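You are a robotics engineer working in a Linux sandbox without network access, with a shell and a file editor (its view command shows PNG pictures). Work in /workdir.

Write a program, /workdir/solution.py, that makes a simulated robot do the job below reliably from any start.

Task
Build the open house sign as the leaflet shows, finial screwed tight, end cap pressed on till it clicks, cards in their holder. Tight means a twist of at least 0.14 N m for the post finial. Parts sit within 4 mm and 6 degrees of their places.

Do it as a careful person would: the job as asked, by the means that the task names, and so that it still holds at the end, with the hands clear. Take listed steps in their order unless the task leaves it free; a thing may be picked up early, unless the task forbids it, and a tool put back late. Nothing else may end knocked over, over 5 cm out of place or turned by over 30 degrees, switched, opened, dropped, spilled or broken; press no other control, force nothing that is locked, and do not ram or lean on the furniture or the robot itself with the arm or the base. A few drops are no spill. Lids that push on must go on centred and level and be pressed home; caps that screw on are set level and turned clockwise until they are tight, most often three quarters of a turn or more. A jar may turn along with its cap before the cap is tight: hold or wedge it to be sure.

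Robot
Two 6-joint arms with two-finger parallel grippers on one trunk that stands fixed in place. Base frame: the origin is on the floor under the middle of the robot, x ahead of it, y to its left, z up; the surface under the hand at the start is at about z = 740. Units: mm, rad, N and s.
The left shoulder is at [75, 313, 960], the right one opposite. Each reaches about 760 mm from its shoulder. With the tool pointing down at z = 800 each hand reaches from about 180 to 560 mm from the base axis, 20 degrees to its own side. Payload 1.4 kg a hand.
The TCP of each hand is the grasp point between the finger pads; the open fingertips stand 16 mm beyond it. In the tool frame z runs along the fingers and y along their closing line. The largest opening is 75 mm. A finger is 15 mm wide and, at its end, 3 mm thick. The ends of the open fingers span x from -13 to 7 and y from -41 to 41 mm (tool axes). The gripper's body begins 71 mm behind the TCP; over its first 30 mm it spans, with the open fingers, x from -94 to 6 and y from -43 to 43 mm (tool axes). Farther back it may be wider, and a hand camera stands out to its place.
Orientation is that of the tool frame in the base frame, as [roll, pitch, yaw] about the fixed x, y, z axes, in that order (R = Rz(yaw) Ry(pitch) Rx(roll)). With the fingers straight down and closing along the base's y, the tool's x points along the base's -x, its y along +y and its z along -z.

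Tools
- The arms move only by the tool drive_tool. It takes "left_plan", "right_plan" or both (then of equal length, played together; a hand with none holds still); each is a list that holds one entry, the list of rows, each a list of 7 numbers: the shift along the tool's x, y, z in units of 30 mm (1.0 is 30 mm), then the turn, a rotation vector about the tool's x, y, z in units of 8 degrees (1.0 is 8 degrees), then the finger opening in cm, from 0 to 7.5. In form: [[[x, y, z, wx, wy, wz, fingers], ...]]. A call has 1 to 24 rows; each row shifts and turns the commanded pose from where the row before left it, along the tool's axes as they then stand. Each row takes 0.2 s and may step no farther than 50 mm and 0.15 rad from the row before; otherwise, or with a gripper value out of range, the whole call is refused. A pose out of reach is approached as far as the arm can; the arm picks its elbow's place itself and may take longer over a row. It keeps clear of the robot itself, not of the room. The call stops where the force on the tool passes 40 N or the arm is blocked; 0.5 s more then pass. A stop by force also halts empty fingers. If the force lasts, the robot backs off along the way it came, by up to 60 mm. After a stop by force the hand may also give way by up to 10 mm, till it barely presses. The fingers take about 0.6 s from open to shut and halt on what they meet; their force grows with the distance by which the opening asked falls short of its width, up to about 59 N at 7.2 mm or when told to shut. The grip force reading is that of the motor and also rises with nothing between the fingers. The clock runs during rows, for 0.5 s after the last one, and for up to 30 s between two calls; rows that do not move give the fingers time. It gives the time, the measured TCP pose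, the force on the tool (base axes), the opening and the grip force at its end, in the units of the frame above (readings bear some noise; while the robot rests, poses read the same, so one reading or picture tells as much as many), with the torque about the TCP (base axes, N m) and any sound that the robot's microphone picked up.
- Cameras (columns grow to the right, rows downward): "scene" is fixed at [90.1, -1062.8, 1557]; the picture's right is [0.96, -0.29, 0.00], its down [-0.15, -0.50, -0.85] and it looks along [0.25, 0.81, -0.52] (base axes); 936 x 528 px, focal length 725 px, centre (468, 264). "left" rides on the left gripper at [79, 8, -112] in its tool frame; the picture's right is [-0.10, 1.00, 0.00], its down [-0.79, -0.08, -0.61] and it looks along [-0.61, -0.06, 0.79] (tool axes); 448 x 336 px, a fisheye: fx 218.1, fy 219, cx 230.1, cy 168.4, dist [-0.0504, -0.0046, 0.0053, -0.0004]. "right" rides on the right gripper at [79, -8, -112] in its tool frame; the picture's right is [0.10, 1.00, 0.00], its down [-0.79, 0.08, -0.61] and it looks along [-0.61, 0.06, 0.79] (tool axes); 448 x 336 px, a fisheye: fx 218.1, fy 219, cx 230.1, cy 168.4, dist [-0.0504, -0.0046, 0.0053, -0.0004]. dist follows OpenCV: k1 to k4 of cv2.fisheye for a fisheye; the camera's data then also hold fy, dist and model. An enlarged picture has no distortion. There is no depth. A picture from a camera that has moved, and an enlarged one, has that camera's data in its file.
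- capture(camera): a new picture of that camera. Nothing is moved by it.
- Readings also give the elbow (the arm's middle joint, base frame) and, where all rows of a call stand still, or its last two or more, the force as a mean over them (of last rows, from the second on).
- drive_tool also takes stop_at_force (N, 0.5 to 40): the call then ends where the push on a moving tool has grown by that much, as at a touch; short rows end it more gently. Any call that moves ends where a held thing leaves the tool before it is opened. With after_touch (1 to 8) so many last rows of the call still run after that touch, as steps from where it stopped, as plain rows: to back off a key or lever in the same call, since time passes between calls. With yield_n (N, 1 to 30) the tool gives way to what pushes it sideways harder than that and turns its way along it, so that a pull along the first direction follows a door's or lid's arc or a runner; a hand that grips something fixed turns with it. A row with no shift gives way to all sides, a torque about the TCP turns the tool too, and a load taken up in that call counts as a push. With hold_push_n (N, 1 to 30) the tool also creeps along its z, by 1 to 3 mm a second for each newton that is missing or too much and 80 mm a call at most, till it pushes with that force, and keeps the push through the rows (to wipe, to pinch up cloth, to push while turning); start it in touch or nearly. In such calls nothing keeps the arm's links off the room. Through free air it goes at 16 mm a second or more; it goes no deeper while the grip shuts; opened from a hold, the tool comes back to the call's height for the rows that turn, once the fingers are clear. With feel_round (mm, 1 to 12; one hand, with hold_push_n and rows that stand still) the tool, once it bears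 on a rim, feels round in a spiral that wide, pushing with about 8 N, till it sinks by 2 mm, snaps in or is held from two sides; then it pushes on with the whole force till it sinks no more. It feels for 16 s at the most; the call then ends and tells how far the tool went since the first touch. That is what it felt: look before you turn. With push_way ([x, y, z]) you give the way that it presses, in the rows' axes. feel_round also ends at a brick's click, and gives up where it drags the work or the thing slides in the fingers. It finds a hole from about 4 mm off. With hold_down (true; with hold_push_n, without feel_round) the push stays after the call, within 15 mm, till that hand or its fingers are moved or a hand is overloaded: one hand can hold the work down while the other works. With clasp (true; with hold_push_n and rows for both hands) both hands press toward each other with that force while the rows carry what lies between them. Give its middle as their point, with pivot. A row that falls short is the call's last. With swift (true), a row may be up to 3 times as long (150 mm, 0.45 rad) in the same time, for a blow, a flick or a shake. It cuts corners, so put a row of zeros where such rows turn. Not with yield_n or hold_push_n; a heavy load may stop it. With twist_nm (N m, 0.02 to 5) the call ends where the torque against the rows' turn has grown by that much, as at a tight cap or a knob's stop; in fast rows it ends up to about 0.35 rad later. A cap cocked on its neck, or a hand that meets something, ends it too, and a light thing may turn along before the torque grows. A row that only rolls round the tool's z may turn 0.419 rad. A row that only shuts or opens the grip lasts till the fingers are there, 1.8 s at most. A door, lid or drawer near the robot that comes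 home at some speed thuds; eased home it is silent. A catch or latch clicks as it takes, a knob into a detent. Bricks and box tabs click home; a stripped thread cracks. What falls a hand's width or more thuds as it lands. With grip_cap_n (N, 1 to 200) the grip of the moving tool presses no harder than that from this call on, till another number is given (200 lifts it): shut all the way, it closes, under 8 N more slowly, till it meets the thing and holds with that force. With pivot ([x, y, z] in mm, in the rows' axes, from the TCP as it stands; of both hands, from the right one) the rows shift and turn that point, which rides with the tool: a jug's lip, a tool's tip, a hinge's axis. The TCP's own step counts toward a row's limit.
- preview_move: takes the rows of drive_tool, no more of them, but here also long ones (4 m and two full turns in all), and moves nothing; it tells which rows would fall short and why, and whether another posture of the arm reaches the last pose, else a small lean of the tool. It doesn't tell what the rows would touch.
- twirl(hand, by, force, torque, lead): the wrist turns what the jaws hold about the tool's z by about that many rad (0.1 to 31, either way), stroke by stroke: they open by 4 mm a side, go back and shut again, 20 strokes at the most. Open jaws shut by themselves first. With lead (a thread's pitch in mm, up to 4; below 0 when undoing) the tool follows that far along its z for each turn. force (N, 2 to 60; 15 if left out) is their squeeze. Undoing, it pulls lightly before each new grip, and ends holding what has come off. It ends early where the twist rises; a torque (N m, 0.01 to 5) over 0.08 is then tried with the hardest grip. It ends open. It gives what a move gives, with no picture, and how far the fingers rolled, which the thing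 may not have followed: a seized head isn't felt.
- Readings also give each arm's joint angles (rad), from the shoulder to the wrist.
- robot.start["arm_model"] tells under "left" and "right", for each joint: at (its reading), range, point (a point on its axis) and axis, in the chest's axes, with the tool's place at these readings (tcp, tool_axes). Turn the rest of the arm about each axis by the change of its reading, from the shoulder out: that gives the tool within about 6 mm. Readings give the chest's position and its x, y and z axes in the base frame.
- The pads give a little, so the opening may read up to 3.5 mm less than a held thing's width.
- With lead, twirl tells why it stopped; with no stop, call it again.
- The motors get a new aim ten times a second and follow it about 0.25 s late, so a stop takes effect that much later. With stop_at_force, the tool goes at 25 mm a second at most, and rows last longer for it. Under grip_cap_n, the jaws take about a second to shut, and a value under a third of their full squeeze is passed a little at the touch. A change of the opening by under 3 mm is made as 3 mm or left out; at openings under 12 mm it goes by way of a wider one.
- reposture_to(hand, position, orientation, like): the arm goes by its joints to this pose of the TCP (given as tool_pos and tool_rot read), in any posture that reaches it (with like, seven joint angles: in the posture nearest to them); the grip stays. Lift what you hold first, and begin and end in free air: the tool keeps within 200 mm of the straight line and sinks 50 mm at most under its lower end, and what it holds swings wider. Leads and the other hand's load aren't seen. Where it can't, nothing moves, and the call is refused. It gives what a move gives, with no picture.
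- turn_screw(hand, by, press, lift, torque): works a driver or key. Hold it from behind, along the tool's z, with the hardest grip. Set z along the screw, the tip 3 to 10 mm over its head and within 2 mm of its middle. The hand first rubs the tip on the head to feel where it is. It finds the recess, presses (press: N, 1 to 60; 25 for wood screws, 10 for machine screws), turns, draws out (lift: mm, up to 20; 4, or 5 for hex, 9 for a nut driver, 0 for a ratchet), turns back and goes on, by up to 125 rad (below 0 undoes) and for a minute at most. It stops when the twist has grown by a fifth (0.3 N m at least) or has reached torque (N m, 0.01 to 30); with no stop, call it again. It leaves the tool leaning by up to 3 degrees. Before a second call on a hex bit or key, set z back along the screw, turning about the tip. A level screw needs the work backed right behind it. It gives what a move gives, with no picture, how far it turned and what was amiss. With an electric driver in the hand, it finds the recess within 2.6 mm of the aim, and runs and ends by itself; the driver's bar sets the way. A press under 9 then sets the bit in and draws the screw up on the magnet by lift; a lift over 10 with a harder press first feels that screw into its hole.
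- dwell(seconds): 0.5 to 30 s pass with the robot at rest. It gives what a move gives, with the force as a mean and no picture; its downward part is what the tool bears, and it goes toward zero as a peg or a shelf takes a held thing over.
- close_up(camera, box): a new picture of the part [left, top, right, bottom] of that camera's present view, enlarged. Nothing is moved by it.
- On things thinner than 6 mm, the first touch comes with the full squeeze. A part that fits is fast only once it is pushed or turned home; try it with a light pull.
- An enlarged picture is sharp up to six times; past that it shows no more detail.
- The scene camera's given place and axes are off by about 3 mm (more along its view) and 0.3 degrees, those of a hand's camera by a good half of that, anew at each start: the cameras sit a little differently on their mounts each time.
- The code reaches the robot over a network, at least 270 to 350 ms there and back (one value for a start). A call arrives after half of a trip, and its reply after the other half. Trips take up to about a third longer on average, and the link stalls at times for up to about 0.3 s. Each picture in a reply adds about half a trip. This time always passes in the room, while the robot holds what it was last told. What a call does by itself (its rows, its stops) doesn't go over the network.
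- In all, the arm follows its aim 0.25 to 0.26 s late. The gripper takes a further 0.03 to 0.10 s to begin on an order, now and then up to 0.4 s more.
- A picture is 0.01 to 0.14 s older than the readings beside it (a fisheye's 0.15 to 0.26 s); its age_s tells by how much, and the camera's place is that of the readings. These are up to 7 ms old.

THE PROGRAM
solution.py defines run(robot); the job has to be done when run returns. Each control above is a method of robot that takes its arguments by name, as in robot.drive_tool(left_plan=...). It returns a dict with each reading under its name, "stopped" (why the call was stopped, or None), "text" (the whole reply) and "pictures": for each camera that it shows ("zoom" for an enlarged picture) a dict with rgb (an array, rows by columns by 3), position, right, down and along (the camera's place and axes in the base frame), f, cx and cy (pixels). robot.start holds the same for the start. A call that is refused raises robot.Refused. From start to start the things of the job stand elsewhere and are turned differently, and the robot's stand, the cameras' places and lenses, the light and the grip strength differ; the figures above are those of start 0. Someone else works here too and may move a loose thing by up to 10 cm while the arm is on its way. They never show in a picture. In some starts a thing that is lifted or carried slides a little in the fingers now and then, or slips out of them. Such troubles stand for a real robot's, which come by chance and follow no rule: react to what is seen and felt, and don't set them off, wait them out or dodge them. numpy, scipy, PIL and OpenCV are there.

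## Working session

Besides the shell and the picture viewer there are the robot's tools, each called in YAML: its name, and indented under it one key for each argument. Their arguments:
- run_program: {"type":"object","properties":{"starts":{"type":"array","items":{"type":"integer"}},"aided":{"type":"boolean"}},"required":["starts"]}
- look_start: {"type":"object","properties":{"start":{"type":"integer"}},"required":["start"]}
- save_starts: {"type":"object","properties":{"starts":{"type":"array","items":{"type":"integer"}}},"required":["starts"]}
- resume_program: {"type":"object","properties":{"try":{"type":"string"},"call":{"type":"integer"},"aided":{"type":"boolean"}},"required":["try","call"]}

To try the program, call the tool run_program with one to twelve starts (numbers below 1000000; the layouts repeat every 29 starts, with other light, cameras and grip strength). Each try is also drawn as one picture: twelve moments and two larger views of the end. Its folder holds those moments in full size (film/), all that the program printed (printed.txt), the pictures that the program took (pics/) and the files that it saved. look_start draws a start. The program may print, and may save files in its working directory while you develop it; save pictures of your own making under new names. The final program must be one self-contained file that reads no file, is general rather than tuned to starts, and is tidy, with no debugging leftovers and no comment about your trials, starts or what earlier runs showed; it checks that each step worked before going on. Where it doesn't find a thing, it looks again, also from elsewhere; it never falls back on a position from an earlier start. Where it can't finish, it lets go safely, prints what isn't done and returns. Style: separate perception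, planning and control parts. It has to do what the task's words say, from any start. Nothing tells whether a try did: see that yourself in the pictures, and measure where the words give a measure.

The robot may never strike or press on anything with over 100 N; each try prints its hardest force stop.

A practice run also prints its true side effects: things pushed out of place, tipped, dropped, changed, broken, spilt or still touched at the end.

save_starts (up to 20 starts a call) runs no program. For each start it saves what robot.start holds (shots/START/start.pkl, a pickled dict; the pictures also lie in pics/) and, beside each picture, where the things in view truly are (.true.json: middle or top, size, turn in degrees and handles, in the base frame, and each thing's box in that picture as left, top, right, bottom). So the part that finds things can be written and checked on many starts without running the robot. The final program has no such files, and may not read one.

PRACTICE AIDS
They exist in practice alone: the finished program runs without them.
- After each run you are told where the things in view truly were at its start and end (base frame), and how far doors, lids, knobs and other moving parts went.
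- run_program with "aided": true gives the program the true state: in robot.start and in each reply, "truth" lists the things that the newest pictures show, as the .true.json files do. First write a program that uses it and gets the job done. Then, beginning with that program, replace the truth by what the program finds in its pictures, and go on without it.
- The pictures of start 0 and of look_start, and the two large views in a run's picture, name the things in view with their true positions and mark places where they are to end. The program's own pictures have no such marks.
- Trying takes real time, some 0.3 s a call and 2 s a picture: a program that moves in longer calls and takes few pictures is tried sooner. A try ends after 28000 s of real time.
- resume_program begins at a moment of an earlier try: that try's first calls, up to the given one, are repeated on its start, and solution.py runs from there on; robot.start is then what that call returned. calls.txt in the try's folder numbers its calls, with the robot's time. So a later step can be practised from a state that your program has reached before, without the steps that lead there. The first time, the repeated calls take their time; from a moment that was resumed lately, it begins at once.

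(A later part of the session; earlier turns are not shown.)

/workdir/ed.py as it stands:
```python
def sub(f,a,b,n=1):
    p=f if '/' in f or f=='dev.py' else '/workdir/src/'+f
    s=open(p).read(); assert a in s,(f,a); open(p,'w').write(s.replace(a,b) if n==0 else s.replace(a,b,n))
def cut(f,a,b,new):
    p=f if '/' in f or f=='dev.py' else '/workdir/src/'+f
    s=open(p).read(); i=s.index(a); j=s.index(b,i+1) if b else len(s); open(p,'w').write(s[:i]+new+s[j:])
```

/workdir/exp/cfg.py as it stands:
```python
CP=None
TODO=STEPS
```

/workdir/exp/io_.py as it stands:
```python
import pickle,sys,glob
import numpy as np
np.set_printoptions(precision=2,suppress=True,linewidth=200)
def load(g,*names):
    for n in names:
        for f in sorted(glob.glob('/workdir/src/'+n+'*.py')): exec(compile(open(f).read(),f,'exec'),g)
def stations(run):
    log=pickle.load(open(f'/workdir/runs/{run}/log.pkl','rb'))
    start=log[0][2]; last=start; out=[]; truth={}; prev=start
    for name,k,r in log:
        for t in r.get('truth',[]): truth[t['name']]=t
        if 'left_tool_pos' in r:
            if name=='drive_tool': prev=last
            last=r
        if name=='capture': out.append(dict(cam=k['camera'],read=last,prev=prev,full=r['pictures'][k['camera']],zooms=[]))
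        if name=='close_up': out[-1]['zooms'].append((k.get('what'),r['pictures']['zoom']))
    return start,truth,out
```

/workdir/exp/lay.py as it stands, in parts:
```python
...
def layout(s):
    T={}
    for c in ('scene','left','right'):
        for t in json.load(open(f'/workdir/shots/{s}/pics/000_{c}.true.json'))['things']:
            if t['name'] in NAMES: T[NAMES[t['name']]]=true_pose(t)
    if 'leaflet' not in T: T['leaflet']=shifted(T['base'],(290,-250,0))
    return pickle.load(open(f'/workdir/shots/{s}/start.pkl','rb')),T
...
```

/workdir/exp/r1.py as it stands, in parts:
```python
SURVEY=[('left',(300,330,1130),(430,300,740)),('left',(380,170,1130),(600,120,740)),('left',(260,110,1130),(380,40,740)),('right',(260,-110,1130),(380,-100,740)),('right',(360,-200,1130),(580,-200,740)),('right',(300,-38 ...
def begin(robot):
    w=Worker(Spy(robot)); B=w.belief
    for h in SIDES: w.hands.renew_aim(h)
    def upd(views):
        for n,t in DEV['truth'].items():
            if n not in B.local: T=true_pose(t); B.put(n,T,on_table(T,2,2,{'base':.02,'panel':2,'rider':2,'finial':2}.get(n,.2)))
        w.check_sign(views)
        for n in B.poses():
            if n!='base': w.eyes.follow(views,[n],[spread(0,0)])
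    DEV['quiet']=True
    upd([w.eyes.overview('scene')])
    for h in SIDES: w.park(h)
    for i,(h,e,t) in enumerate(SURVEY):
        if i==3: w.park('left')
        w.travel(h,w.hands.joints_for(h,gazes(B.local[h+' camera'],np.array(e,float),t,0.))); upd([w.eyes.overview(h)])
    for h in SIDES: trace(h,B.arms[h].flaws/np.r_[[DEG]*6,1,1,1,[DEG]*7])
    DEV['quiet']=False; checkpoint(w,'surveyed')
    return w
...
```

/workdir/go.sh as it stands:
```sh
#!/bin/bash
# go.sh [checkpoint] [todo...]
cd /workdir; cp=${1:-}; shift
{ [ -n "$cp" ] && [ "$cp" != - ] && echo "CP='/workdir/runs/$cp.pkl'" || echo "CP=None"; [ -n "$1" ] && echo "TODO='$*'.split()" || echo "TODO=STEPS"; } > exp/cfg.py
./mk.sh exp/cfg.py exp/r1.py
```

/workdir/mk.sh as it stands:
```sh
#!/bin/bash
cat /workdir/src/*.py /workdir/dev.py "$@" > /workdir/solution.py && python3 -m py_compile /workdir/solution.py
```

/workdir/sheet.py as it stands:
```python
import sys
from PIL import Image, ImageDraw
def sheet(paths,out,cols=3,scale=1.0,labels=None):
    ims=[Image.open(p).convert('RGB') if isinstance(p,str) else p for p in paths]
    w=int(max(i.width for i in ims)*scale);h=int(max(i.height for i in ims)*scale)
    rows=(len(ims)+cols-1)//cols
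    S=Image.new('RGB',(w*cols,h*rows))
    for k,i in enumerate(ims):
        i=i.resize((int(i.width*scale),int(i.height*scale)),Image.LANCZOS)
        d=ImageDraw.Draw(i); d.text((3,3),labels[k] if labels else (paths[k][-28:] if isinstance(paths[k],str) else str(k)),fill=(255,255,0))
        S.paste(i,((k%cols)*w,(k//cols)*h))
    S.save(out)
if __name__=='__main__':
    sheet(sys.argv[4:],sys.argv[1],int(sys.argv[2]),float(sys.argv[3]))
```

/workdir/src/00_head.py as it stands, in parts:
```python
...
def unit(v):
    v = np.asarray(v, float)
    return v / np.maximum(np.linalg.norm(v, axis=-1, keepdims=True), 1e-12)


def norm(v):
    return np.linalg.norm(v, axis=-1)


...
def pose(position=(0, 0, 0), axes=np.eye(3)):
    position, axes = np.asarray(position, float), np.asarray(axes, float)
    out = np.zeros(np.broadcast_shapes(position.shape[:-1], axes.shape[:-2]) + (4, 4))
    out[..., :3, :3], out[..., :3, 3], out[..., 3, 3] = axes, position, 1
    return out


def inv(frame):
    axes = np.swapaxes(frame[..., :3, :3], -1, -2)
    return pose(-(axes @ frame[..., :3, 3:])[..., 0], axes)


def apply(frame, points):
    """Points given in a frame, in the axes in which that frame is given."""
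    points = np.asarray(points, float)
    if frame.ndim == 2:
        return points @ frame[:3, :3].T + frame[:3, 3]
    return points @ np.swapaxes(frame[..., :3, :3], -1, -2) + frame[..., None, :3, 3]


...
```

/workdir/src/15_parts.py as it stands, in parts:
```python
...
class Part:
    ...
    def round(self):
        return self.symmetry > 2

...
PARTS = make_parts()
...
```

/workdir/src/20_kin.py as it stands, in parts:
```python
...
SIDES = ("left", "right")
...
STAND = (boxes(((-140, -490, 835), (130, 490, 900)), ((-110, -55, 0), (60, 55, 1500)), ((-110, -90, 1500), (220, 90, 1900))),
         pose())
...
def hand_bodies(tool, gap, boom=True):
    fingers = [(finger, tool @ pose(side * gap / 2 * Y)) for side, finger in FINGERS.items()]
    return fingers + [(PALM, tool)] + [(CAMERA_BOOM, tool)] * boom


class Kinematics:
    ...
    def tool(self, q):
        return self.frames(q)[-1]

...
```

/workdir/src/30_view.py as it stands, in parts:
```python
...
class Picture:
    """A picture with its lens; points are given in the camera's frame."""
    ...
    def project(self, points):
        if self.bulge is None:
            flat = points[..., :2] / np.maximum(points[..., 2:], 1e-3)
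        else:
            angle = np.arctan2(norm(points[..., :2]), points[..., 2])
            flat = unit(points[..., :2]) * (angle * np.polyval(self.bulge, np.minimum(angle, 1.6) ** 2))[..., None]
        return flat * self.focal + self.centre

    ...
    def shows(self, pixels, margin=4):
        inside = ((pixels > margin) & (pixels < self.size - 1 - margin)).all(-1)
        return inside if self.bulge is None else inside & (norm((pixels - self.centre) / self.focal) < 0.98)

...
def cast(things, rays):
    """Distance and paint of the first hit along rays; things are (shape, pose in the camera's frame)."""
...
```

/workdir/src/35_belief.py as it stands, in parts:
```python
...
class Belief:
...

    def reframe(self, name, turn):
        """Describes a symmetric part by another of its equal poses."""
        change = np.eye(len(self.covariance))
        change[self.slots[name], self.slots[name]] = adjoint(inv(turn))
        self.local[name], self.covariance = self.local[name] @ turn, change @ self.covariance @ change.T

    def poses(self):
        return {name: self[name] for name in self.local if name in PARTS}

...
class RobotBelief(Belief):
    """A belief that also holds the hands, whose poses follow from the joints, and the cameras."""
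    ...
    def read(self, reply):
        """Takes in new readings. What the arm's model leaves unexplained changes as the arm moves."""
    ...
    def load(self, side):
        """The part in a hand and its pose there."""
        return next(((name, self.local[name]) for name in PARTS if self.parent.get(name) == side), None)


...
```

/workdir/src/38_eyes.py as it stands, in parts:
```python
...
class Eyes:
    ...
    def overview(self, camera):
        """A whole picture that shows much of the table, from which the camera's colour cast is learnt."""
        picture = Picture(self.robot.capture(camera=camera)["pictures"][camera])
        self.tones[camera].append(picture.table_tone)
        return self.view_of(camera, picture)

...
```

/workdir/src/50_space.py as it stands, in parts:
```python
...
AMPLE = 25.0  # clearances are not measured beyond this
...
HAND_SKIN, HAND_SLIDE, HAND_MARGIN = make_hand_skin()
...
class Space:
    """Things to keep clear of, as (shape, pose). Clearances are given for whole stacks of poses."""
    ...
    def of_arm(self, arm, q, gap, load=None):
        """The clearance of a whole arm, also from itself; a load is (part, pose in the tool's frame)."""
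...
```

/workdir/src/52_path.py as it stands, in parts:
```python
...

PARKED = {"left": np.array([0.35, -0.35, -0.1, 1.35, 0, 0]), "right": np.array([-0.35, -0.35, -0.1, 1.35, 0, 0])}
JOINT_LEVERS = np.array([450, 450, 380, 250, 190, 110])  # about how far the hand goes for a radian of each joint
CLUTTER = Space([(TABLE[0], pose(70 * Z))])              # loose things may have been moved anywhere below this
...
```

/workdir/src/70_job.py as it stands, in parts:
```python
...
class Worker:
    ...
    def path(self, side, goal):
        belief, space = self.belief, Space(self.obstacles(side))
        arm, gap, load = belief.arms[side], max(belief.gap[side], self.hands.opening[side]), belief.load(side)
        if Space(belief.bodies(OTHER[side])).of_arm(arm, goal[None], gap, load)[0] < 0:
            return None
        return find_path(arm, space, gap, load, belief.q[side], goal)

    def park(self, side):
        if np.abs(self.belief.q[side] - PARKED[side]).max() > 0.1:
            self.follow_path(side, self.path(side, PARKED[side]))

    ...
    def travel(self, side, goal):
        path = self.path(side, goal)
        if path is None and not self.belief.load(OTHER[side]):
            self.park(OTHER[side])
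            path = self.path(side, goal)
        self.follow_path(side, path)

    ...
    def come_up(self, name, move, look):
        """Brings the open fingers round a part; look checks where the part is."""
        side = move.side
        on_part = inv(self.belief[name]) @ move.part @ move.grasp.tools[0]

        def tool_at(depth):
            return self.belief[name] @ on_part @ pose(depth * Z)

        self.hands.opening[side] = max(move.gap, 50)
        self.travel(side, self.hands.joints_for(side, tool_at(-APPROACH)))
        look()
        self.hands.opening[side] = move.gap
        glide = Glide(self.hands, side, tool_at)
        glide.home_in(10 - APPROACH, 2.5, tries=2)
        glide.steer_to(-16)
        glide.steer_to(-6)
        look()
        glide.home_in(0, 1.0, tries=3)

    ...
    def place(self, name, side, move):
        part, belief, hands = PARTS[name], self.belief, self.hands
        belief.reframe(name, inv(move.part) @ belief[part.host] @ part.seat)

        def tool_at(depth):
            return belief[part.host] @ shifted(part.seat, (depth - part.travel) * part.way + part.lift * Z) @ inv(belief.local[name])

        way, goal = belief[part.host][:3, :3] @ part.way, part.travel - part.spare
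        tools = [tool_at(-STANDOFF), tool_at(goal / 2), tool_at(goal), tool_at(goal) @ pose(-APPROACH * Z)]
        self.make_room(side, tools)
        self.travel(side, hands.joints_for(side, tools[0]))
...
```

```bash
cd /workdir && cat > exp/t5.py <<'EOF'
exec(open('/workdir/exp/lay.py').read()); load(globals(),'0','1','2','3','5')
P={}
for s in range(15):
    W=layout(s)[1]
    for n,T in W.items(): c=apply(T,PARTS[n].shape.middle)[:2]; P.setdefault(n,[]).append(np.r_[c,c-W['base'][:2,3]])
for n,v in P.items(): print(n,len(v),np.min(v,0).round(),np.max(v,0).round())
st,W=layout(0); B=RobotBelief(st); R=np.random.default_rng(0)
G=np.array([(x,y,750.) for x in range(220,761,45) for y in range(-600,460,45)])
C=[]
for h in SIDES:
    A=B.arms[h]; pic=Picture(st['pictures'][h]); M=B.local[h+' camera']
    q=np.round(R.uniform([-1.2,-.5,-1,.3,-1,-1.95],[1.2,1,.6,1.5,1,1.95],(30000,6))*20)/20; T=A.tool(q); S=apply(T,HAND_SKIN[::6])
    q=q[(S[...,2].min(1)>935)&(S[...,0].max(1)<600)&(S[...,0].min(1)>150)&((T@M)[:,2,2]<-.6)&(np.abs(S[...,1]).max(1)<520)]; q=q[Space([STAND]).of_arm(A,q,75)>=AMPLE]; print(len(q))
    for qq in q[:2500]:
        K=A.tool(qq)@M; p=apply(inv(K),G); ok=pic.shows(pic.project(p),25)&np.isinf(cast([(s,inv(M)@f) for g in (65,75,85) for s,f in hand_bodies(pose(),g,False)],unit(p))[0])
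        C.append((h,qq,ok*np.minimum((400/norm(p))**2*(K[2,3]-750)/norm(p),1),K[:3,3]))
V=np.array([c[2] for c in C]); hs=np.array([c[0] for c in C]); ch=[0]*4+[len(C)-1]*4
for it in range(5):
    for i in range(8):
        rest=V[ch].sum(0)-V[ch[i]]; sc=np.log(rest+V+.1).sum(1); sc[hs!=SIDES[i>3]]=-1e9; ch[i]=sc.argmax()
for c in ch: print(C[c][0],C[c][1].tolist(),C[c][3])
print((V[ch]>0).sum(0).reshape(13,-1))
EOF
OMP_NUM_THREADS=1 python3 exp/t5.py
```

```text
post 15 [ 246.  -69. -224.   66.] [395. 145. -75. 252.]
arm 15 [ 287. -427. -183. -202.] [ 423. -109.  -93.  -54.]
peg 15 [ 296. -174. -199. -118.] [636. 385. 164. 410.]
panel 15 [468.  99.  -2. 242.] [624. 301. 154. 329.]
rider 15 [428. 116. -42. 263.] [581. 322. 111. 341.]
holder 15 [ 267. -526. -203. -351.] [697.  48. 141.  73.]
cards 15 [ 286. -137. -187.  -12.] [704. 308. 234. 383.]
cap 15 [ 243. -439. -227. -440.] [680. -40. 126. -65.]
finial 15 [ 242. -407. -234. -332.] [619. -68. 139.   6.]
base 15 [ 470. -225.    0.    0.] [570.  25.   0.   0.]
rack 15 [426.  91. -44. 237.] [584. 297. 114. 316.]
leaflet 15 [ 719. -475.  249. -281.] [ 860. -225.  290. -227.]
2167
2195
left [-1.1, 0.55, -0.45, 1.2, 0.55, 1.9] [ 382.11  -64.23 1170.98]
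left [-1.15, 0.6, -0.25, 0.8, 0.55, 1.95] [ 371.96 -101.84 1110.85]
left [-0.2, 0.85, -0.95, 1.45, 0.3, 1.25] [ 521.49  338.23 1122.99]
left [-1.1, 0.55, -0.45, 1.2, 0.55, 1.9] [ 382.11  -64.23 1170.98]
right [1.0, 0.5, -0.1, 1.1, -0.65, -1.7] [ 394.64  -11.71 1106.48]
right [0.85, -0.05, 0.25, 1.3, -0.2, 0.75] [ 124.44 -126.79 1083.38]
right [1.1, 0.85, -0.65, 1.35, -0.85, -1.85] [ 394.66  106.41 1117.28]
right [0.15, 0.6, -0.35, 1.5, -0.55, -1.65] [ 503.34 -365.27 1115.72]
[[5 5 6 4 4 3 2 3 3 2 2 4 4 4 2 2 2 3 5 6 6 5 3 3]
 [5 7 7 4 3 3 3 3 4 3 4 5 5 5 2 2 3 5 5 5 6 5 5 3]
 [7 7 7 7 6 4 4 5 3 3 4 4 5 5 2 4 3 5 5 5 7 6 5 4]
 [7 7 7 7 7 6 4 4 4 3 4 5 5 5 4 3 5 5 5 5 7 6 6 5]
 [7 7 7 7 7 7 7 6 4 3 5 5 5 5 3 5 4 5 5 5 7 6 6 5]
 [7 7 7 7 7 7 7 7 6 4 5 6 6 6 4 3 4 6 7 7 7 6 6 5]
 [6 7 7 7 7 6 6 5 5 6 6 6 6 6 5 4 4 5 7 7 7 6 6 5]
 [6 7 7 7 7 7 7 5 5 6 6 6 6 6 6 5 5 5 5 7 7 7 6 4]
 [6 7 7 7 7 7 6 6 5 6 6 6 6 7 8 6 6 6 6 6 6 6 6 4]
 [5 5 6 6 6 5 5 5 5 6 6 7 7 8 8 7 6 6 6 6 6 5 5 4]
 [5 5 6 6 5 5 5 5 5 6 5 5 6 7 7 7 6 6 6 6 5 5 4 3]
 [5 5 6 5 5 5 4 4 4 5 3 3 3 4 5 5 3 3 3 4 3 5 4 3]
 [5 5 5 5 4 4 4 2 2 3 3 3 3 4 3 3 2 2 2 3 3 3 2 1]]
```

```bash
cd /workdir && python3 - <<'EOF'
import sys; sys.path.insert(0,'/workdir')
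from ed import *
cut('52_path.py','PARKED =','JOINT_LEVERS','''MIRRORS = {"left": np.ones(6), "right": np.array([-1, 1, 1, 1, -1, -1])}
PARKED = {side: mirror * (0.35, -0.35, -0.1, 1.35, 0, 0) for side, mirror in MIRRORS.items()}
LOOKOUTS = {side: mirror * [(-0.15, 0.6, -0.35, 1.5, 0.55, 1.65), (-1.0, 0.55, -0.4, 1.2, 0.55, 1.9),
                            (-0.7, -0.05, 0.2, 1.35, 0.2, -0.6)] for side, mirror in MIRRORS.items()}
''')
cut('exp/r1.py','SURVEY=','def begin','')
cut('exp/r1.py','    for i,(h,e,t)','    for h in SIDES: trace','''    for h in SIDES:
        for q in LOOKOUTS[h]: w.travel(h,q); upd([w.eyes.overview(h)])
        w.park(h)
''')
EOF
./go.sh
```

```text
(no output)
```

run_program:
  starts: [0]
  aided: true

```text
start 0: the program crashed; ended at 45 s after 19 calls; force stops 0; side effects: none; picture: runs/020_start0/film.png
truly, at the start (base frame, mm): sign post middle [294.0, 145.0, 754.0], turned -76.0 degrees; sign arm middle [341.0, -114.0, 754.0], turned -79.0 degrees; brass locking peg middle [603.0, -143.0, 760.0], turned 43.0 degrees; hanging sign panel middle [500.0, 253.0, 806.0], turned -104.0 degrees; rider strip middle [466.0, 288.0, 764.0], turned -104.0 degrees; card holder middle [449.0, -250.0, 754.0], turned 50.0 degrees; sales card pack middle [659.0, 284.0, 765.0], turned 125.0 degrees; arm end cap middle [270.0, -227.0, 749.0], turned -50.0 degrees; post finial middle [242.0, -68.0, 755.0], turned -176.0 degrees; sign base middle [470.0, -25.0, 768.0], turned -90.0 degrees; sign parts rack middle [460.0, 263.0, 749.0], turned -104.0 degrees
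truly, at the end (base frame, mm): sign post middle [294.0, 145.0, 754.0], turned -76.0 degrees; sign arm middle [341.0, -114.0, 754.0], turned -79.0 degrees; brass locking peg middle [603.0, -143.0, 760.0], turned 43.0 degrees; hanging sign panel middle [500.0, 253.0, 806.0], turned -104.0 degrees; rider strip middle [466.0, 288.0, 764.0], turned -104.0 degrees; card holder middle [449.0, -250.0, 754.0], turned 50.0 degrees; sales card pack middle [659.0, 284.0, 765.0], turned 125.0 degrees; arm end cap middle [270.0, -227.0, 749.0], turned -50.0 degrees; post finial middle [242.0, -68.0, 755.0], turned -176.0 degrees
Traceback (most recent call last):
  File "solution.py", line 2021, in run
    w=restore(Worker,Spy(robot),CP) if CP else begin(robot)
                                               ~~~~~^^^^^^^
  File "solution.py", line 2018, in begin
    DEV['quiet']=False; checkpoint(w,'surveyed')
                        ~~~~~~~~~~^^^^^^^^^^^^^^
  File "solution.py", line 1973, in checkpoint
    pickle.dump((keep, b, w.eyes.tones, {k: getattr(w.hands, k) for k in ('aim', 'opening', 'heading', 'droop')}, {**DEV['start']}), open('cp_%d.pkl' % DEV['calls'], 'wb'))
                                            ~~~~~~~^^^^^^^^^^^^
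AttributeError: 'Hands' object has no attribute 'heading'
```

```bash
cd /workdir && cat runs/020*/trace.txt | cut -c1-150 | head -150; cat runs/020*/printed.txt | tail
```

```text
19 27s left [ 0.1   0.66 -0.25 -1.48  0.23  6.4  -4.41 -5.33 -0.82  0.1  -1.24  0.    0.06  0.04  0.48  0.91]
19 27s right [ 0.14  0.61 -0.31 -0.43 -1.29 -3.85 -1.36  3.45 -0.16 -0.06 -0.42  0.    0.01  0.03  0.3   0.95]
  File "solution.py", line 2021, in run
    w=restore(Worker,Spy(robot),CP) if CP else begin(robot)
                                               ~~~~~^^^^^^^
  File "solution.py", line 2018, in begin
    DEV['quiet']=False; checkpoint(w,'surveyed')
                        ~~~~~~~~~~^^^^^^^^^^^^^^
  File "solution.py", line 1973, in checkpoint
    pickle.dump((keep, b, w.eyes.tones, {k: getattr(w.hands, k) for k in ('aim', 'opening', 'heading', 'droop')}, {**DEV['start']}), open('cp_%d.pkl' % DEV['calls'], 'wb'))
                                            ~~~~~~~^^^^^^^^^^^^
AttributeError: 'Hands' object has no attribute 'heading'
```

```bash
cd /workdir && sed -i "s/'heading', //" dev.py && ./go.sh; python3 -m pyflakes --version
```

```text
python3.13: No module named pyflakes
```

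run_program:
  starts: [0]
  aided: true

```text
start 0: the program ran to its end; ended at 63 s after 32 calls; force stops 0; side effects: sign post is still touched; picture: runs/021_start0/film.png
truly, at the start (base frame, mm): sign post middle [294.0, 145.0, 754.0], turned -76.0 degrees; sign arm middle [341.0, -114.0, 754.0], turned -79.0 degrees; brass locking peg middle [603.0, -143.0, 760.0], turned 43.0 degrees; hanging sign panel middle [500.0, 253.0, 806.0], turned -104.0 degrees; rider strip middle [466.0, 288.0, 764.0], turned -104.0 degrees; card holder middle [449.0, -250.0, 754.0], turned 50.0 degrees; sales card pack middle [659.0, 284.0, 765.0], turned 125.0 degrees; arm end cap middle [270.0, -227.0, 749.0], turned -50.0 degrees; post finial middle [242.0, -68.0, 755.0], turned -176.0 degrees; sign base middle [470.0, -25.0, 768.0], turned -90.0 degrees; sign parts rack middle [460.0, 263.0, 749.0], turned -104.0 degrees
truly, at the end (base frame, mm): sign post middle [293.0, 145.0, 778.0], turned -35.0 degrees; sign arm middle [341.0, -114.0, 754.0], turned -79.0 degrees; brass locking peg middle [603.0, -143.0, 760.0], turned 43.0 degrees; hanging sign panel middle [500.0, 253.0, 806.0], turned -104.0 degrees; rider strip middle [466.0, 288.0, 764.0], turned -104.0 degrees; card holder middle [449.0, -250.0, 754.0], turned 50.0 degrees; sales card pack middle [659.0, 284.0, 765.0], turned 125.0 degrees; arm end cap middle [270.0, -227.0, 749.0], turned -50.0 degrees; post finial middle [242.0, -68.0, 755.0], turned -176.0 degrees; sign parts rack middle [460.0, 263.0, 749.0], turned -104.0 degrees; sign base middle [470.0, -25.0, 768.0], turned -90.0 degrees
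Trouble("the post isn't seen in the hand")
```

```bash
cd /workdir; cat runs/021*/trace.txt | cut -c1-150 | head -110; cat runs/021*/printed.txt | tail
```

```text
19 26s left [ 0.07  0.8  -0.24 -1.5   0.16  6.43 -4.48 -4.91 -0.79  0.11 -1.28  0.    0.06  0.04  0.46  0.92]
19 26s right [ 0.12  0.34 -0.2  -0.34 -1.44 -3.76 -0.94  4.75 -0.66  0.07 -0.36  0.    0.02  0.03  0.34  0.94]
19 26s checkpoint surveyed
19 26s MOVE post take left 3.1
22 30s fit#1 base exp 27 found 0.52 moved 3.3mm 0.3deg
22 30s fit#2 post exp 289 found 0.65 moved 1.7mm 0.3deg
23 30s steer -30.0 [-1.12  0.25 -0.46] [-0.05  0.18 -0.06]
24 31s steer -16 [0.59 0.95 0.41] [ 0.03  0.02 -0.05]
25 32s steer -6 [-0.47 -0.95 -0.63] [-0.06  0.25 -0.09]
27 33s fit#3 base exp 37 found 0.49 moved 1.6mm 0.1deg
27 33s fit#4 post exp 282 found 0.61 moved 1.2mm 0.3deg
28 34s steer 0 [-0.02 -0.19 -0.15] [0.14 0.27 0.07]
29 35s gap 27.6 28
32 39s fit#5 base exp 133 found 0.62 moved 2.4mm 0.3deg
32 39s fit#6 post exp 105 found 0.19 moved 6.4mm 2.4deg
32 39s END Trouble("the post isn't seen in the hand")
Trouble("the post isn't seen in the hand")
```

```bash
cd /workdir && cat > fs.sh <<'EOF'
#!/bin/bash
# fs.sh run cols scale n...
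r=$(ls -d /workdir/runs/$1*|head -1); c=$2; s=$3; shift 3
python3 /workdir/sheet.py /workdir/v/a.png $c $s $(for n in "$@"; do printf "$r/f%03d.jpg " $n; done)
EOF
chmod +x fs.sh; ./fs.sh 021 1 1 2 4 6
```

```text
(no output)
```

View /workdir/v/a.png

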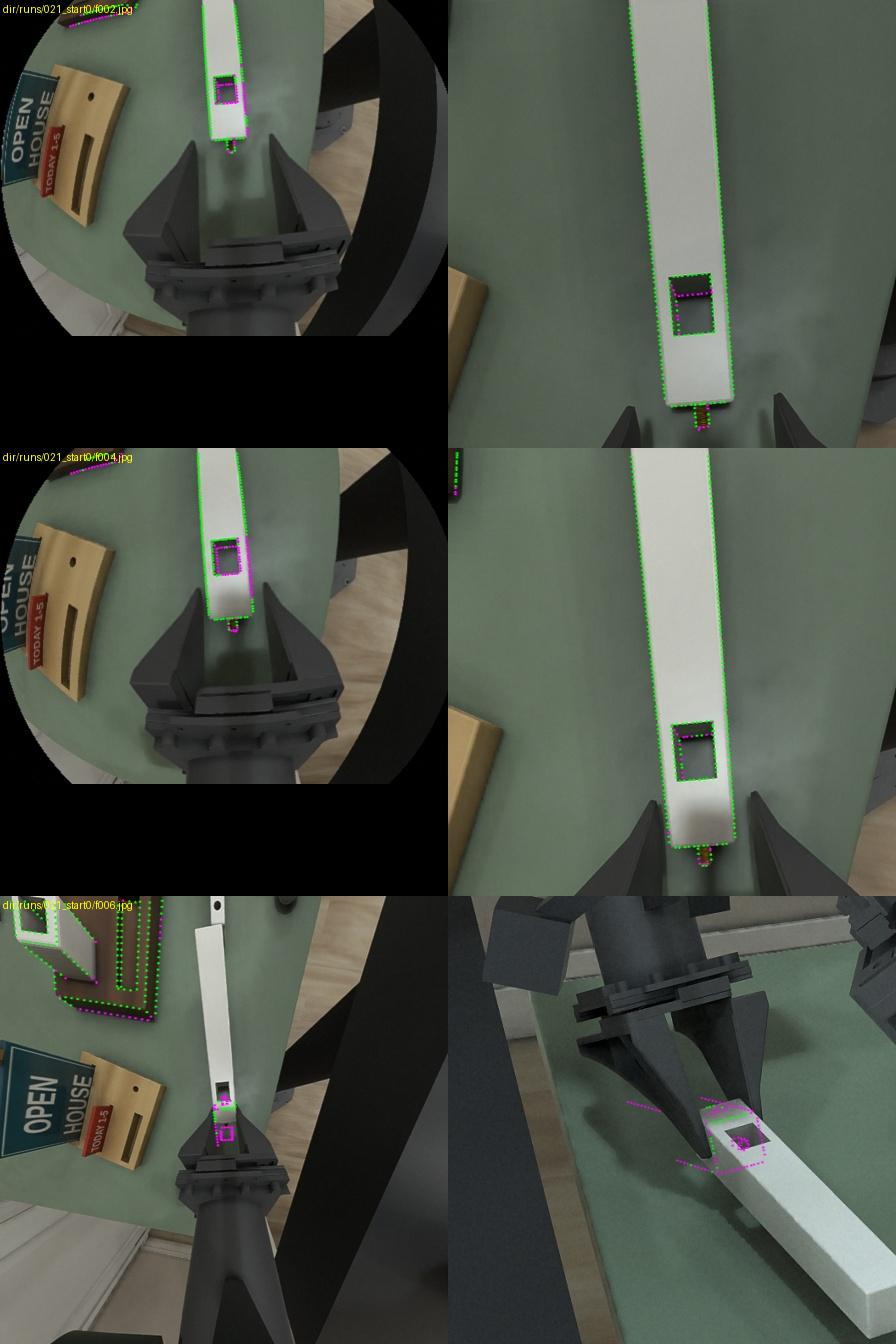

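```bash
cd /workdir && python3 - <<'EOF'
import sys; sys.path.insert(0,'/workdir')
from ed import *
sub('70_job.py','''        side = move.side
        on_part =''','''        side = move.side
        self.belief.reframe(name, move.part)
        on_part =''')
sub('70_job.py','belief.reframe(name, inv(move.part) @ belief[part.host] @ part.seat)','belief.reframe(name, belief[name] @ inv(move.part) @ belief[part.host] @ part.seat)')
sub('35_belief.py','''    def reframe(self, name, turn):
        """Describes a symmetric part by another of its equal poses."""
''','''    def reframe(self, name, like):
        """Describes a symmetric part by that one of its equal poses which is most like a given pose."""
        wanted = inv(self[name]) @ like
        turn = max(PARTS[name].turns, key=lambda each: (each * wanted).sum())
''')
EOF
./go.sh 021_start0/cp_19
```

```text
(no output)
```

resume_program:
  try: "021_start0"
  call: 19
  aided: true

```text
start 0: the program ran to its end; ended at 277 s after 164 calls; force stops 0; side effects: sign peg is still touched; picture: runs/022_start0/film.png
truly, at the start (base frame, mm): sign post middle [294.0, 145.0, 754.0], turned -76.0 degrees; sign arm middle [341.0, -114.0, 754.0], turned -79.0 degrees; brass locking peg middle [603.0, -143.0, 760.0], turned 43.0 degrees; hanging sign panel middle [500.0, 253.0, 806.0], turned -104.0 degrees; rider strip middle [466.0, 288.0, 764.0], turned -104.0 degrees; card holder middle [449.0, -250.0, 754.0], turned 50.0 degrees; sales card pack middle [659.0, 284.0, 765.0], turned 125.0 degrees; arm end cap middle [270.0, -227.0, 749.0], turned -50.0 degrees; post finial middle [242.0, -68.0, 755.0], turned -176.0 degrees; sign base middle [470.0, -25.0, 768.0], turned -90.0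 degrees; sign parts rack middle [460.0, 263.0, 749.0], turned -104.0 degrees
truly, at the end (base frame, mm): sign post middle [495.0, 59.0, 858.0], turned 90.0 degrees; sign arm middle [496.0, -26.0, 908.0], turned 85.0 degrees; brass locking peg middle [494.0, 84.0, 927.0], turned 91.0 degrees; hanging sign panel middle [500.0, 253.0, 806.0], turned -104.0 degrees; rider strip middle [466.0, 288.0, 764.0], turned -104.0 degrees; card holder middle [449.0, -250.0, 754.0], turned 50.0 degrees; sales card pack middle [659.0, 284.0, 765.0], turned 125.0 degrees; arm end cap middle [270.0, -227.0, 749.0], turned -50.0 degrees; post finial middle [242.0, -68.0, 755.0], turned -176.0 degrees; sign base middle [470.0, -25.0, 768.0], turned -90.0 degrees; sign parts rack middle [460.0, 263.0, 749.0], turned -104.0 degrees; sign leaflet middle [743.0, -205.0, 873.0], turned -89.0 degrees
Trouble("the peg isn't seen in the hand")
```

```bash
cd /workdir; cat runs/022*/trace.txt | cut -c1-150 | tail -n +12| head -110; cat runs/022*/printed.txt | tail
```

```text
32 32s fit#6 post exp 233 found 0.88 moved 0.6mm 0.7deg
32 32s held [ 0.53  0.96 -0.97  0.62  0.43 -0.17]
32 32s checkpoint post take
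32 32s MOVE post place left 0.04
35 45s checkpoint post lined up
38 48s fit#7 base exp 200 found 0.75 moved 0.8mm 0.1deg
38 48s fit#8 post exp 316 found 0.50 moved 0.4mm 0.3deg
38 48s seen -13.05 [-2.59  3.46 -0.  ] [0.05 0.34 0.22]
39 50s steer -8.0 [-4.69  0.85 -1.31] [ 0.14  0.83 -0.06]
40 51s steer -5.0 [ 0.33  0.52 -3.62] [-0.04  0.11  0.04]
43 53s fit#9 base exp 197 found 0.73 moved 0.7mm 0.1deg
43 53s fit#10 post exp 315 found 0.47 moved 0.7mm 0.3deg
43 53s seen -0.98 [-0.15  0.21 -0.  ] [-0.29  0.13  0.03]
44 54s steer -3.5 [ 2.3  -0.44 -1.49] [-0.13 -0.32 -0.05]
45 55s steer -2.0 [1.28 0.31 0.64] [-0.04 -0.34 -0.01]
46 56s steer -2.0 [-0.49 -0.31 -0.2 ] [-0.   -0.18 -0.12]
47 58s press 4.0 1 0 -> 0.14 [-2.42  0.09  0.  ] [ 0.04  0.04 -0.18] [1.6, -0.5, 1.7]
48 63s press 4.0 2 1.5 -> 4.9 [ 0.41  2.54 -0.  ] [ 0.52 -0.27  0.04] [-1.9, -0.1, -0.9]
49 66s press 19.0 1 0.0 -> 19.27 [-1.39  3.71 -0.  ] [ 0.67 -0.08  0.17] [1.6, 0.4, 0.7]
50 68s press 34.0 1 0.0 -> 30.08 [-1.05  0.79  0.  ] [ 0.31 -0.37 -0.1 ] [0.6, 0.2, 1.9]
51 70s press 44.0 1 0.0 -> 34.42 [-0.28 -6.11  0.  ] [-1.2  -0.62 -0.26] [0.8, 0.9, 5.9]
52 72s press 42.42 3 0 -> 39.74 [ 0.68 -4.04  0.  ] [-0.52 -0.43 -0.23] [-4.8, -1.5, -0.9]
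55 75s fit#11 base exp 236 found 0.75 moved 1.5mm 0.2deg
55 75s fit#12 post exp 226 found 0.42 moved 1.0mm 1.0deg
55 75s seen 39.88 [ 0.44 -0.14 -0.  ] [ 0.69 -0.45 -0.3 ]
56 82s press 44.0 3 1 -> 44.18 [ 1.07 -0.21 -0.  ] [-0.   -0.51  0.  ] [6.0, -0.2, 4.7]
59 84s fit#13 base exp 240 found 0.75 moved 0.6mm 0.1deg
59 84s fit#14 post exp 237 found 0.43 moved 0.2mm 0.4deg
59 84s seen 44.25 [ 0.23 -0.08 -0.  ] [ 0.27 -0.39 -0.16]
60 86s released at [ 0.21 -0.35  0.97  0.27  0.41 -0.18]
66 91s fit#15 base exp 313 found 0.80 moved 2.5mm 0.2deg
66 91s fit#16 post exp 412 found 0.44 moved 0.3mm 0.7deg
66 91s PLACED post True [ 0.26  0.09  0.11 -0.09 -0.01  0.73]
66 91s checkpoint post place
66 91s MOVE arm take right 1.79
69 96s fit#17 base+ exp 247 found 0.57 moved 1.5mm 0.3deg
69 96s fit#18 arm exp 221 found 0.87 moved 0.8mm 0.1deg
70 97s steer -30.0 [ 0.21 -1.21  0.85] [0.11 0.08 0.09]
71 97s steer -16 [-0.18  0.82  0.45] [0.34 0.14 0.13]
72 98s steer -6 [-0.94  0.42  0.13] [0.47 0.05 0.09]
74 99s fit#19 base+ exp 269 found 0.55 moved 2.6mm 0.5deg
74 99s fit#20 arm exp 222 found 0.80 moved 1.6mm 0.2deg
75 100s steer 0 [-0.83  0.22 -0.55] [0.07 0.38 0.3 ]
76 102s gap 15.6 16
80 107s fit#21 base+ exp 342 found 0.58 moved 2.3mm 0.3deg
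80 107s fit#22 arm exp 260 found 0.64 moved 0.7mm 0.2deg
80 107s held [-1.12  0.54 -0.73  0.08  0.11 -0.17]
80 107s checkpoint arm take
80 107s MOVE arm place right 0.09
82 116s checkpoint arm lined up
86 119s fit#23 base+ exp 438 found 0.77 moved 1.6mm 0.2deg
86 119s fit#24 arm exp 294 found 0.66 moved 0.4mm 0.2deg
86 120s seen -11.27 [-2.81 -0.02  0.31] [ 0.12 -0.29  0.19]
87 121s steer -8.0 [1.8  0.42 0.79] [ 0.27 -0.46  0.03]
88 123s steer -5.0 [-1.53  0.66 -1.77] [0.07 0.19 0.02]
92 126s fit#25 base+ exp 439 found 0.78 moved 1.0mm 0.2deg
92 126s fit#26 arm exp 299 found 0.66 moved 0.1mm 0.0deg
92 126s seen -6.98 [ 0.18 -0.   -1.56] [ 0.25  0.29 -0.01]
93 128s steer -3.5 [0.05 0.16 0.43] [ 0.31  0.25 -0.05]
94 129s steer -2.0 [-0.61 -0.15 -0.02] [ 0.19  0.37 -0.07]
95 130s steer -2.0 [ 1.11 -0.53  0.57] [ 0.24  0.2  -0.18]
96 131s steer -2.0 [0.39 0.46 0.53] [ 0.24  0.2  -0.06]
97 132s steer -2.0 [0.47 0.56 0.5 ] [ 0.24  0.27 -0.15]
98 134s press 4.0 1 0 -> 3.09 [-1.58 -0.    1.03] [0.17 0.15 0.29] [-1.2, -2.3, -0.8]
99 138s press 19.0 1 0.0 -> 18.99 [-2.33 -0.01 -0.22] [-0.09  0.39  0.35] [-3.9, -1.8, -1.2]
100 142s press 34.0 1 0.0 -> 32.67 [-1.71 -0.01  0.74] [-0.09 -0.07  0.5 ] [-7.4, -1.4, -2.0]
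101 145s press 49.0 1 0.0 -> 48.6 [-0.19  0.    0.5 ] [-0.09 -0.5   0.28] [-6.8, -2.7, -2.9]
102 148s press 56.0 1 0.0 -> 53.88 [ 0.02 -0.   -0.08] [-0.27 -0.15  0.21] [-1.6, -0.5, -0.2]
103 150s press 56.0 3 0 -> 55.14 [-1.38 -0.01 -2.33] [-0.39  0.25  0.27] [-5.4, -3.0, -2.5]
107 153s fit#27 base+ exp 351 found 0.76 moved 3.3mm 0.4deg
107 153s fit#28 arm exp 270 found 0.66 moved 0.1mm 0.1deg
107 153s seen 54.68 [0.09 0.   0.2 ] [ 0.24 -0.07 -0.02]
108 160s press 56.0 3 1 -> 57.45 [1.19 0.02 1.88] [ 0.67 -0.1   0.17] [6.4, -0.6, 3.1]
112 164s fit#29 base+ exp 333 found 0.73 moved 1.8mm 0.2deg
112 164s fit#30 arm exp 271 found 0.67 moved 0.0mm 0.2deg
112 164s seen 55.98 [0.17 0.01 0.43] [ 0.8  -0.11  0.07]
113 166s released at [ 0.61  0.2  -0.43  0.03  0.66 -0.03]
119 170s fit#31 base+ exp 473 found 0.69 moved 1.9mm 0.2deg
119 170s fit#32 arm exp 254 found 0.70 moved 2.0mm 1.2deg
119 171s PLACED arm True [ 0.5   0.12 -0.47 -0.2   0.94  0.47]
119 171s checkpoint arm place
119 172s MOVE peg take right 8.89
122 175s fit#33 base++ exp 210 found 0.57 moved 1.5mm 0.1deg
122 175s fit#34 peg exp 163 found 0.69 moved 0.2mm 0.1deg
123 176s steer -30.0 [-0.2   1.58  1.98] [ 0.31 -0.05  0.4 ]
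124 177s steer -16 [ 0.06  0.32 -0.48] [0.34 0.16 0.34]
125 178s steer -6 [-0.48 -0.63 -1.07] [0.32 0.21 0.34]
127 179s fit#35 base++ exp 163 found 0.53 moved 0.9mm 0.1deg
127 179s fit#36 peg exp 177 found 0.63 moved 1.5mm 0.1deg
128 180s steer 0 [0.95 1.17 1.95] [ 0.25 -0.12  0.36]
129 180s steer 0 [0.56 0.03 0.38] [0.29 0.05 0.18]
130 182s gap 14.7 16.0
132 184s fit#37 base++ exp 0 found 0.00 moved 0.0mm 0.0deg
132 184s fit#38 peg exp 94 found 0.57 moved 0.6mm 0.2deg
132 185s held [ 0.94  0.4  -0.26  0.03  0.06 -0.02]
132 185s checkpoint peg take
132 185s MOVE peg set down right 8.85
135 192s fit#39 base++ exp 53 found 0.79 moved 0.5mm 0.1deg
135 192s fit#40 peg exp 162 found 0.67 moved 0.2mm 0.2deg
136 193s steer -16 [-0.99 -0.69  0.99] [-0.09  0.16 -0.18]
137 194s steer -9 [ 0.38 -0.01  0.93] [-0.06  0.12 -0.18]
138 195s steer -4 [-0.27 -0.38 -0.08] [-0.03  0.07 -0.18]
139 196s press 1 1.5 0.0 -> -1.15 [-2.1   0.21  0.  ] [ 0.42  0.45 -0.15] [-0.3, -1.9, 8.6]
144 200s fit#41 base++ exp 203 found 0.62 moved 1.5mm 0.1deg
144 200s fit#42 peg exp 165 found 0.72 moved 0.8mm 0.2deg
144 200s checkpoint peg set down
144 201s MOVE peg take left 2.84
148 207s fit#43 base++ exp 164 found 0.62 moved 1.4mm 0.2deg
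148 207s fit#44 peg exp 169 found 0.63 moved 0.7mm 0.2deg
149 207s steer -30.0 [-0.73  0.72 -0.01] [ 0.08 -0.07 -0.14]
Trouble("the peg isn't seen in the hand")
```

```bash
cd /workdir && cat runs/022*/trace.txt | cut -c1-150 | tail -n 12; ./fs.sh 022 1 0.9 8 16 48 50
```

```text
172 234s fit#52 peg exp 213 found 0.40 moved 0.1mm 0.3deg
172 234s seen -4.93 [0.58 1.18 0.03] [0.14 0.09 0.28]
173 236s steer -3.5 [1.01 0.02 2.08] [ 0.08 -0.12  0.17]
174 237s steer -2.0 [-0.53 -0.63 -0.56] [0.12 0.11 0.05]
175 238s steer -2.0 [ 0.13 -0.81 -0.47] [ 0.07 -0.05  0.05]
176 239s steer -2.0 [ 0.5   0.06 -0.49] [ 0.07 -0.05  0.16]
177 240s press 4.0 1 0 -> 6.5 [-0.82  0.29  0.01] [0.14 0.25 0.32] [5.8, 1.4, -0.1]
178 243s press 16 1 0.0 -> 15.34 [-1.17  0.08  0.  ] [0.16 0.36 0.32] [0.5, 0.6, 1.0]
179 245s press 16 3 0 -> 17.22 [-0.55  0.35  0.01] [-0.1   0.26  0.29] [-2.8, 0.0, 0.9]
183 248s fit#53 base++ exp 818 found 0.68 moved 2.3mm 0.4deg
183 248s fit#54 peg exp 125 found 0.22 moved 0.2mm 0.5deg
183 248s END Trouble("the peg isn't seen in the hand")
```

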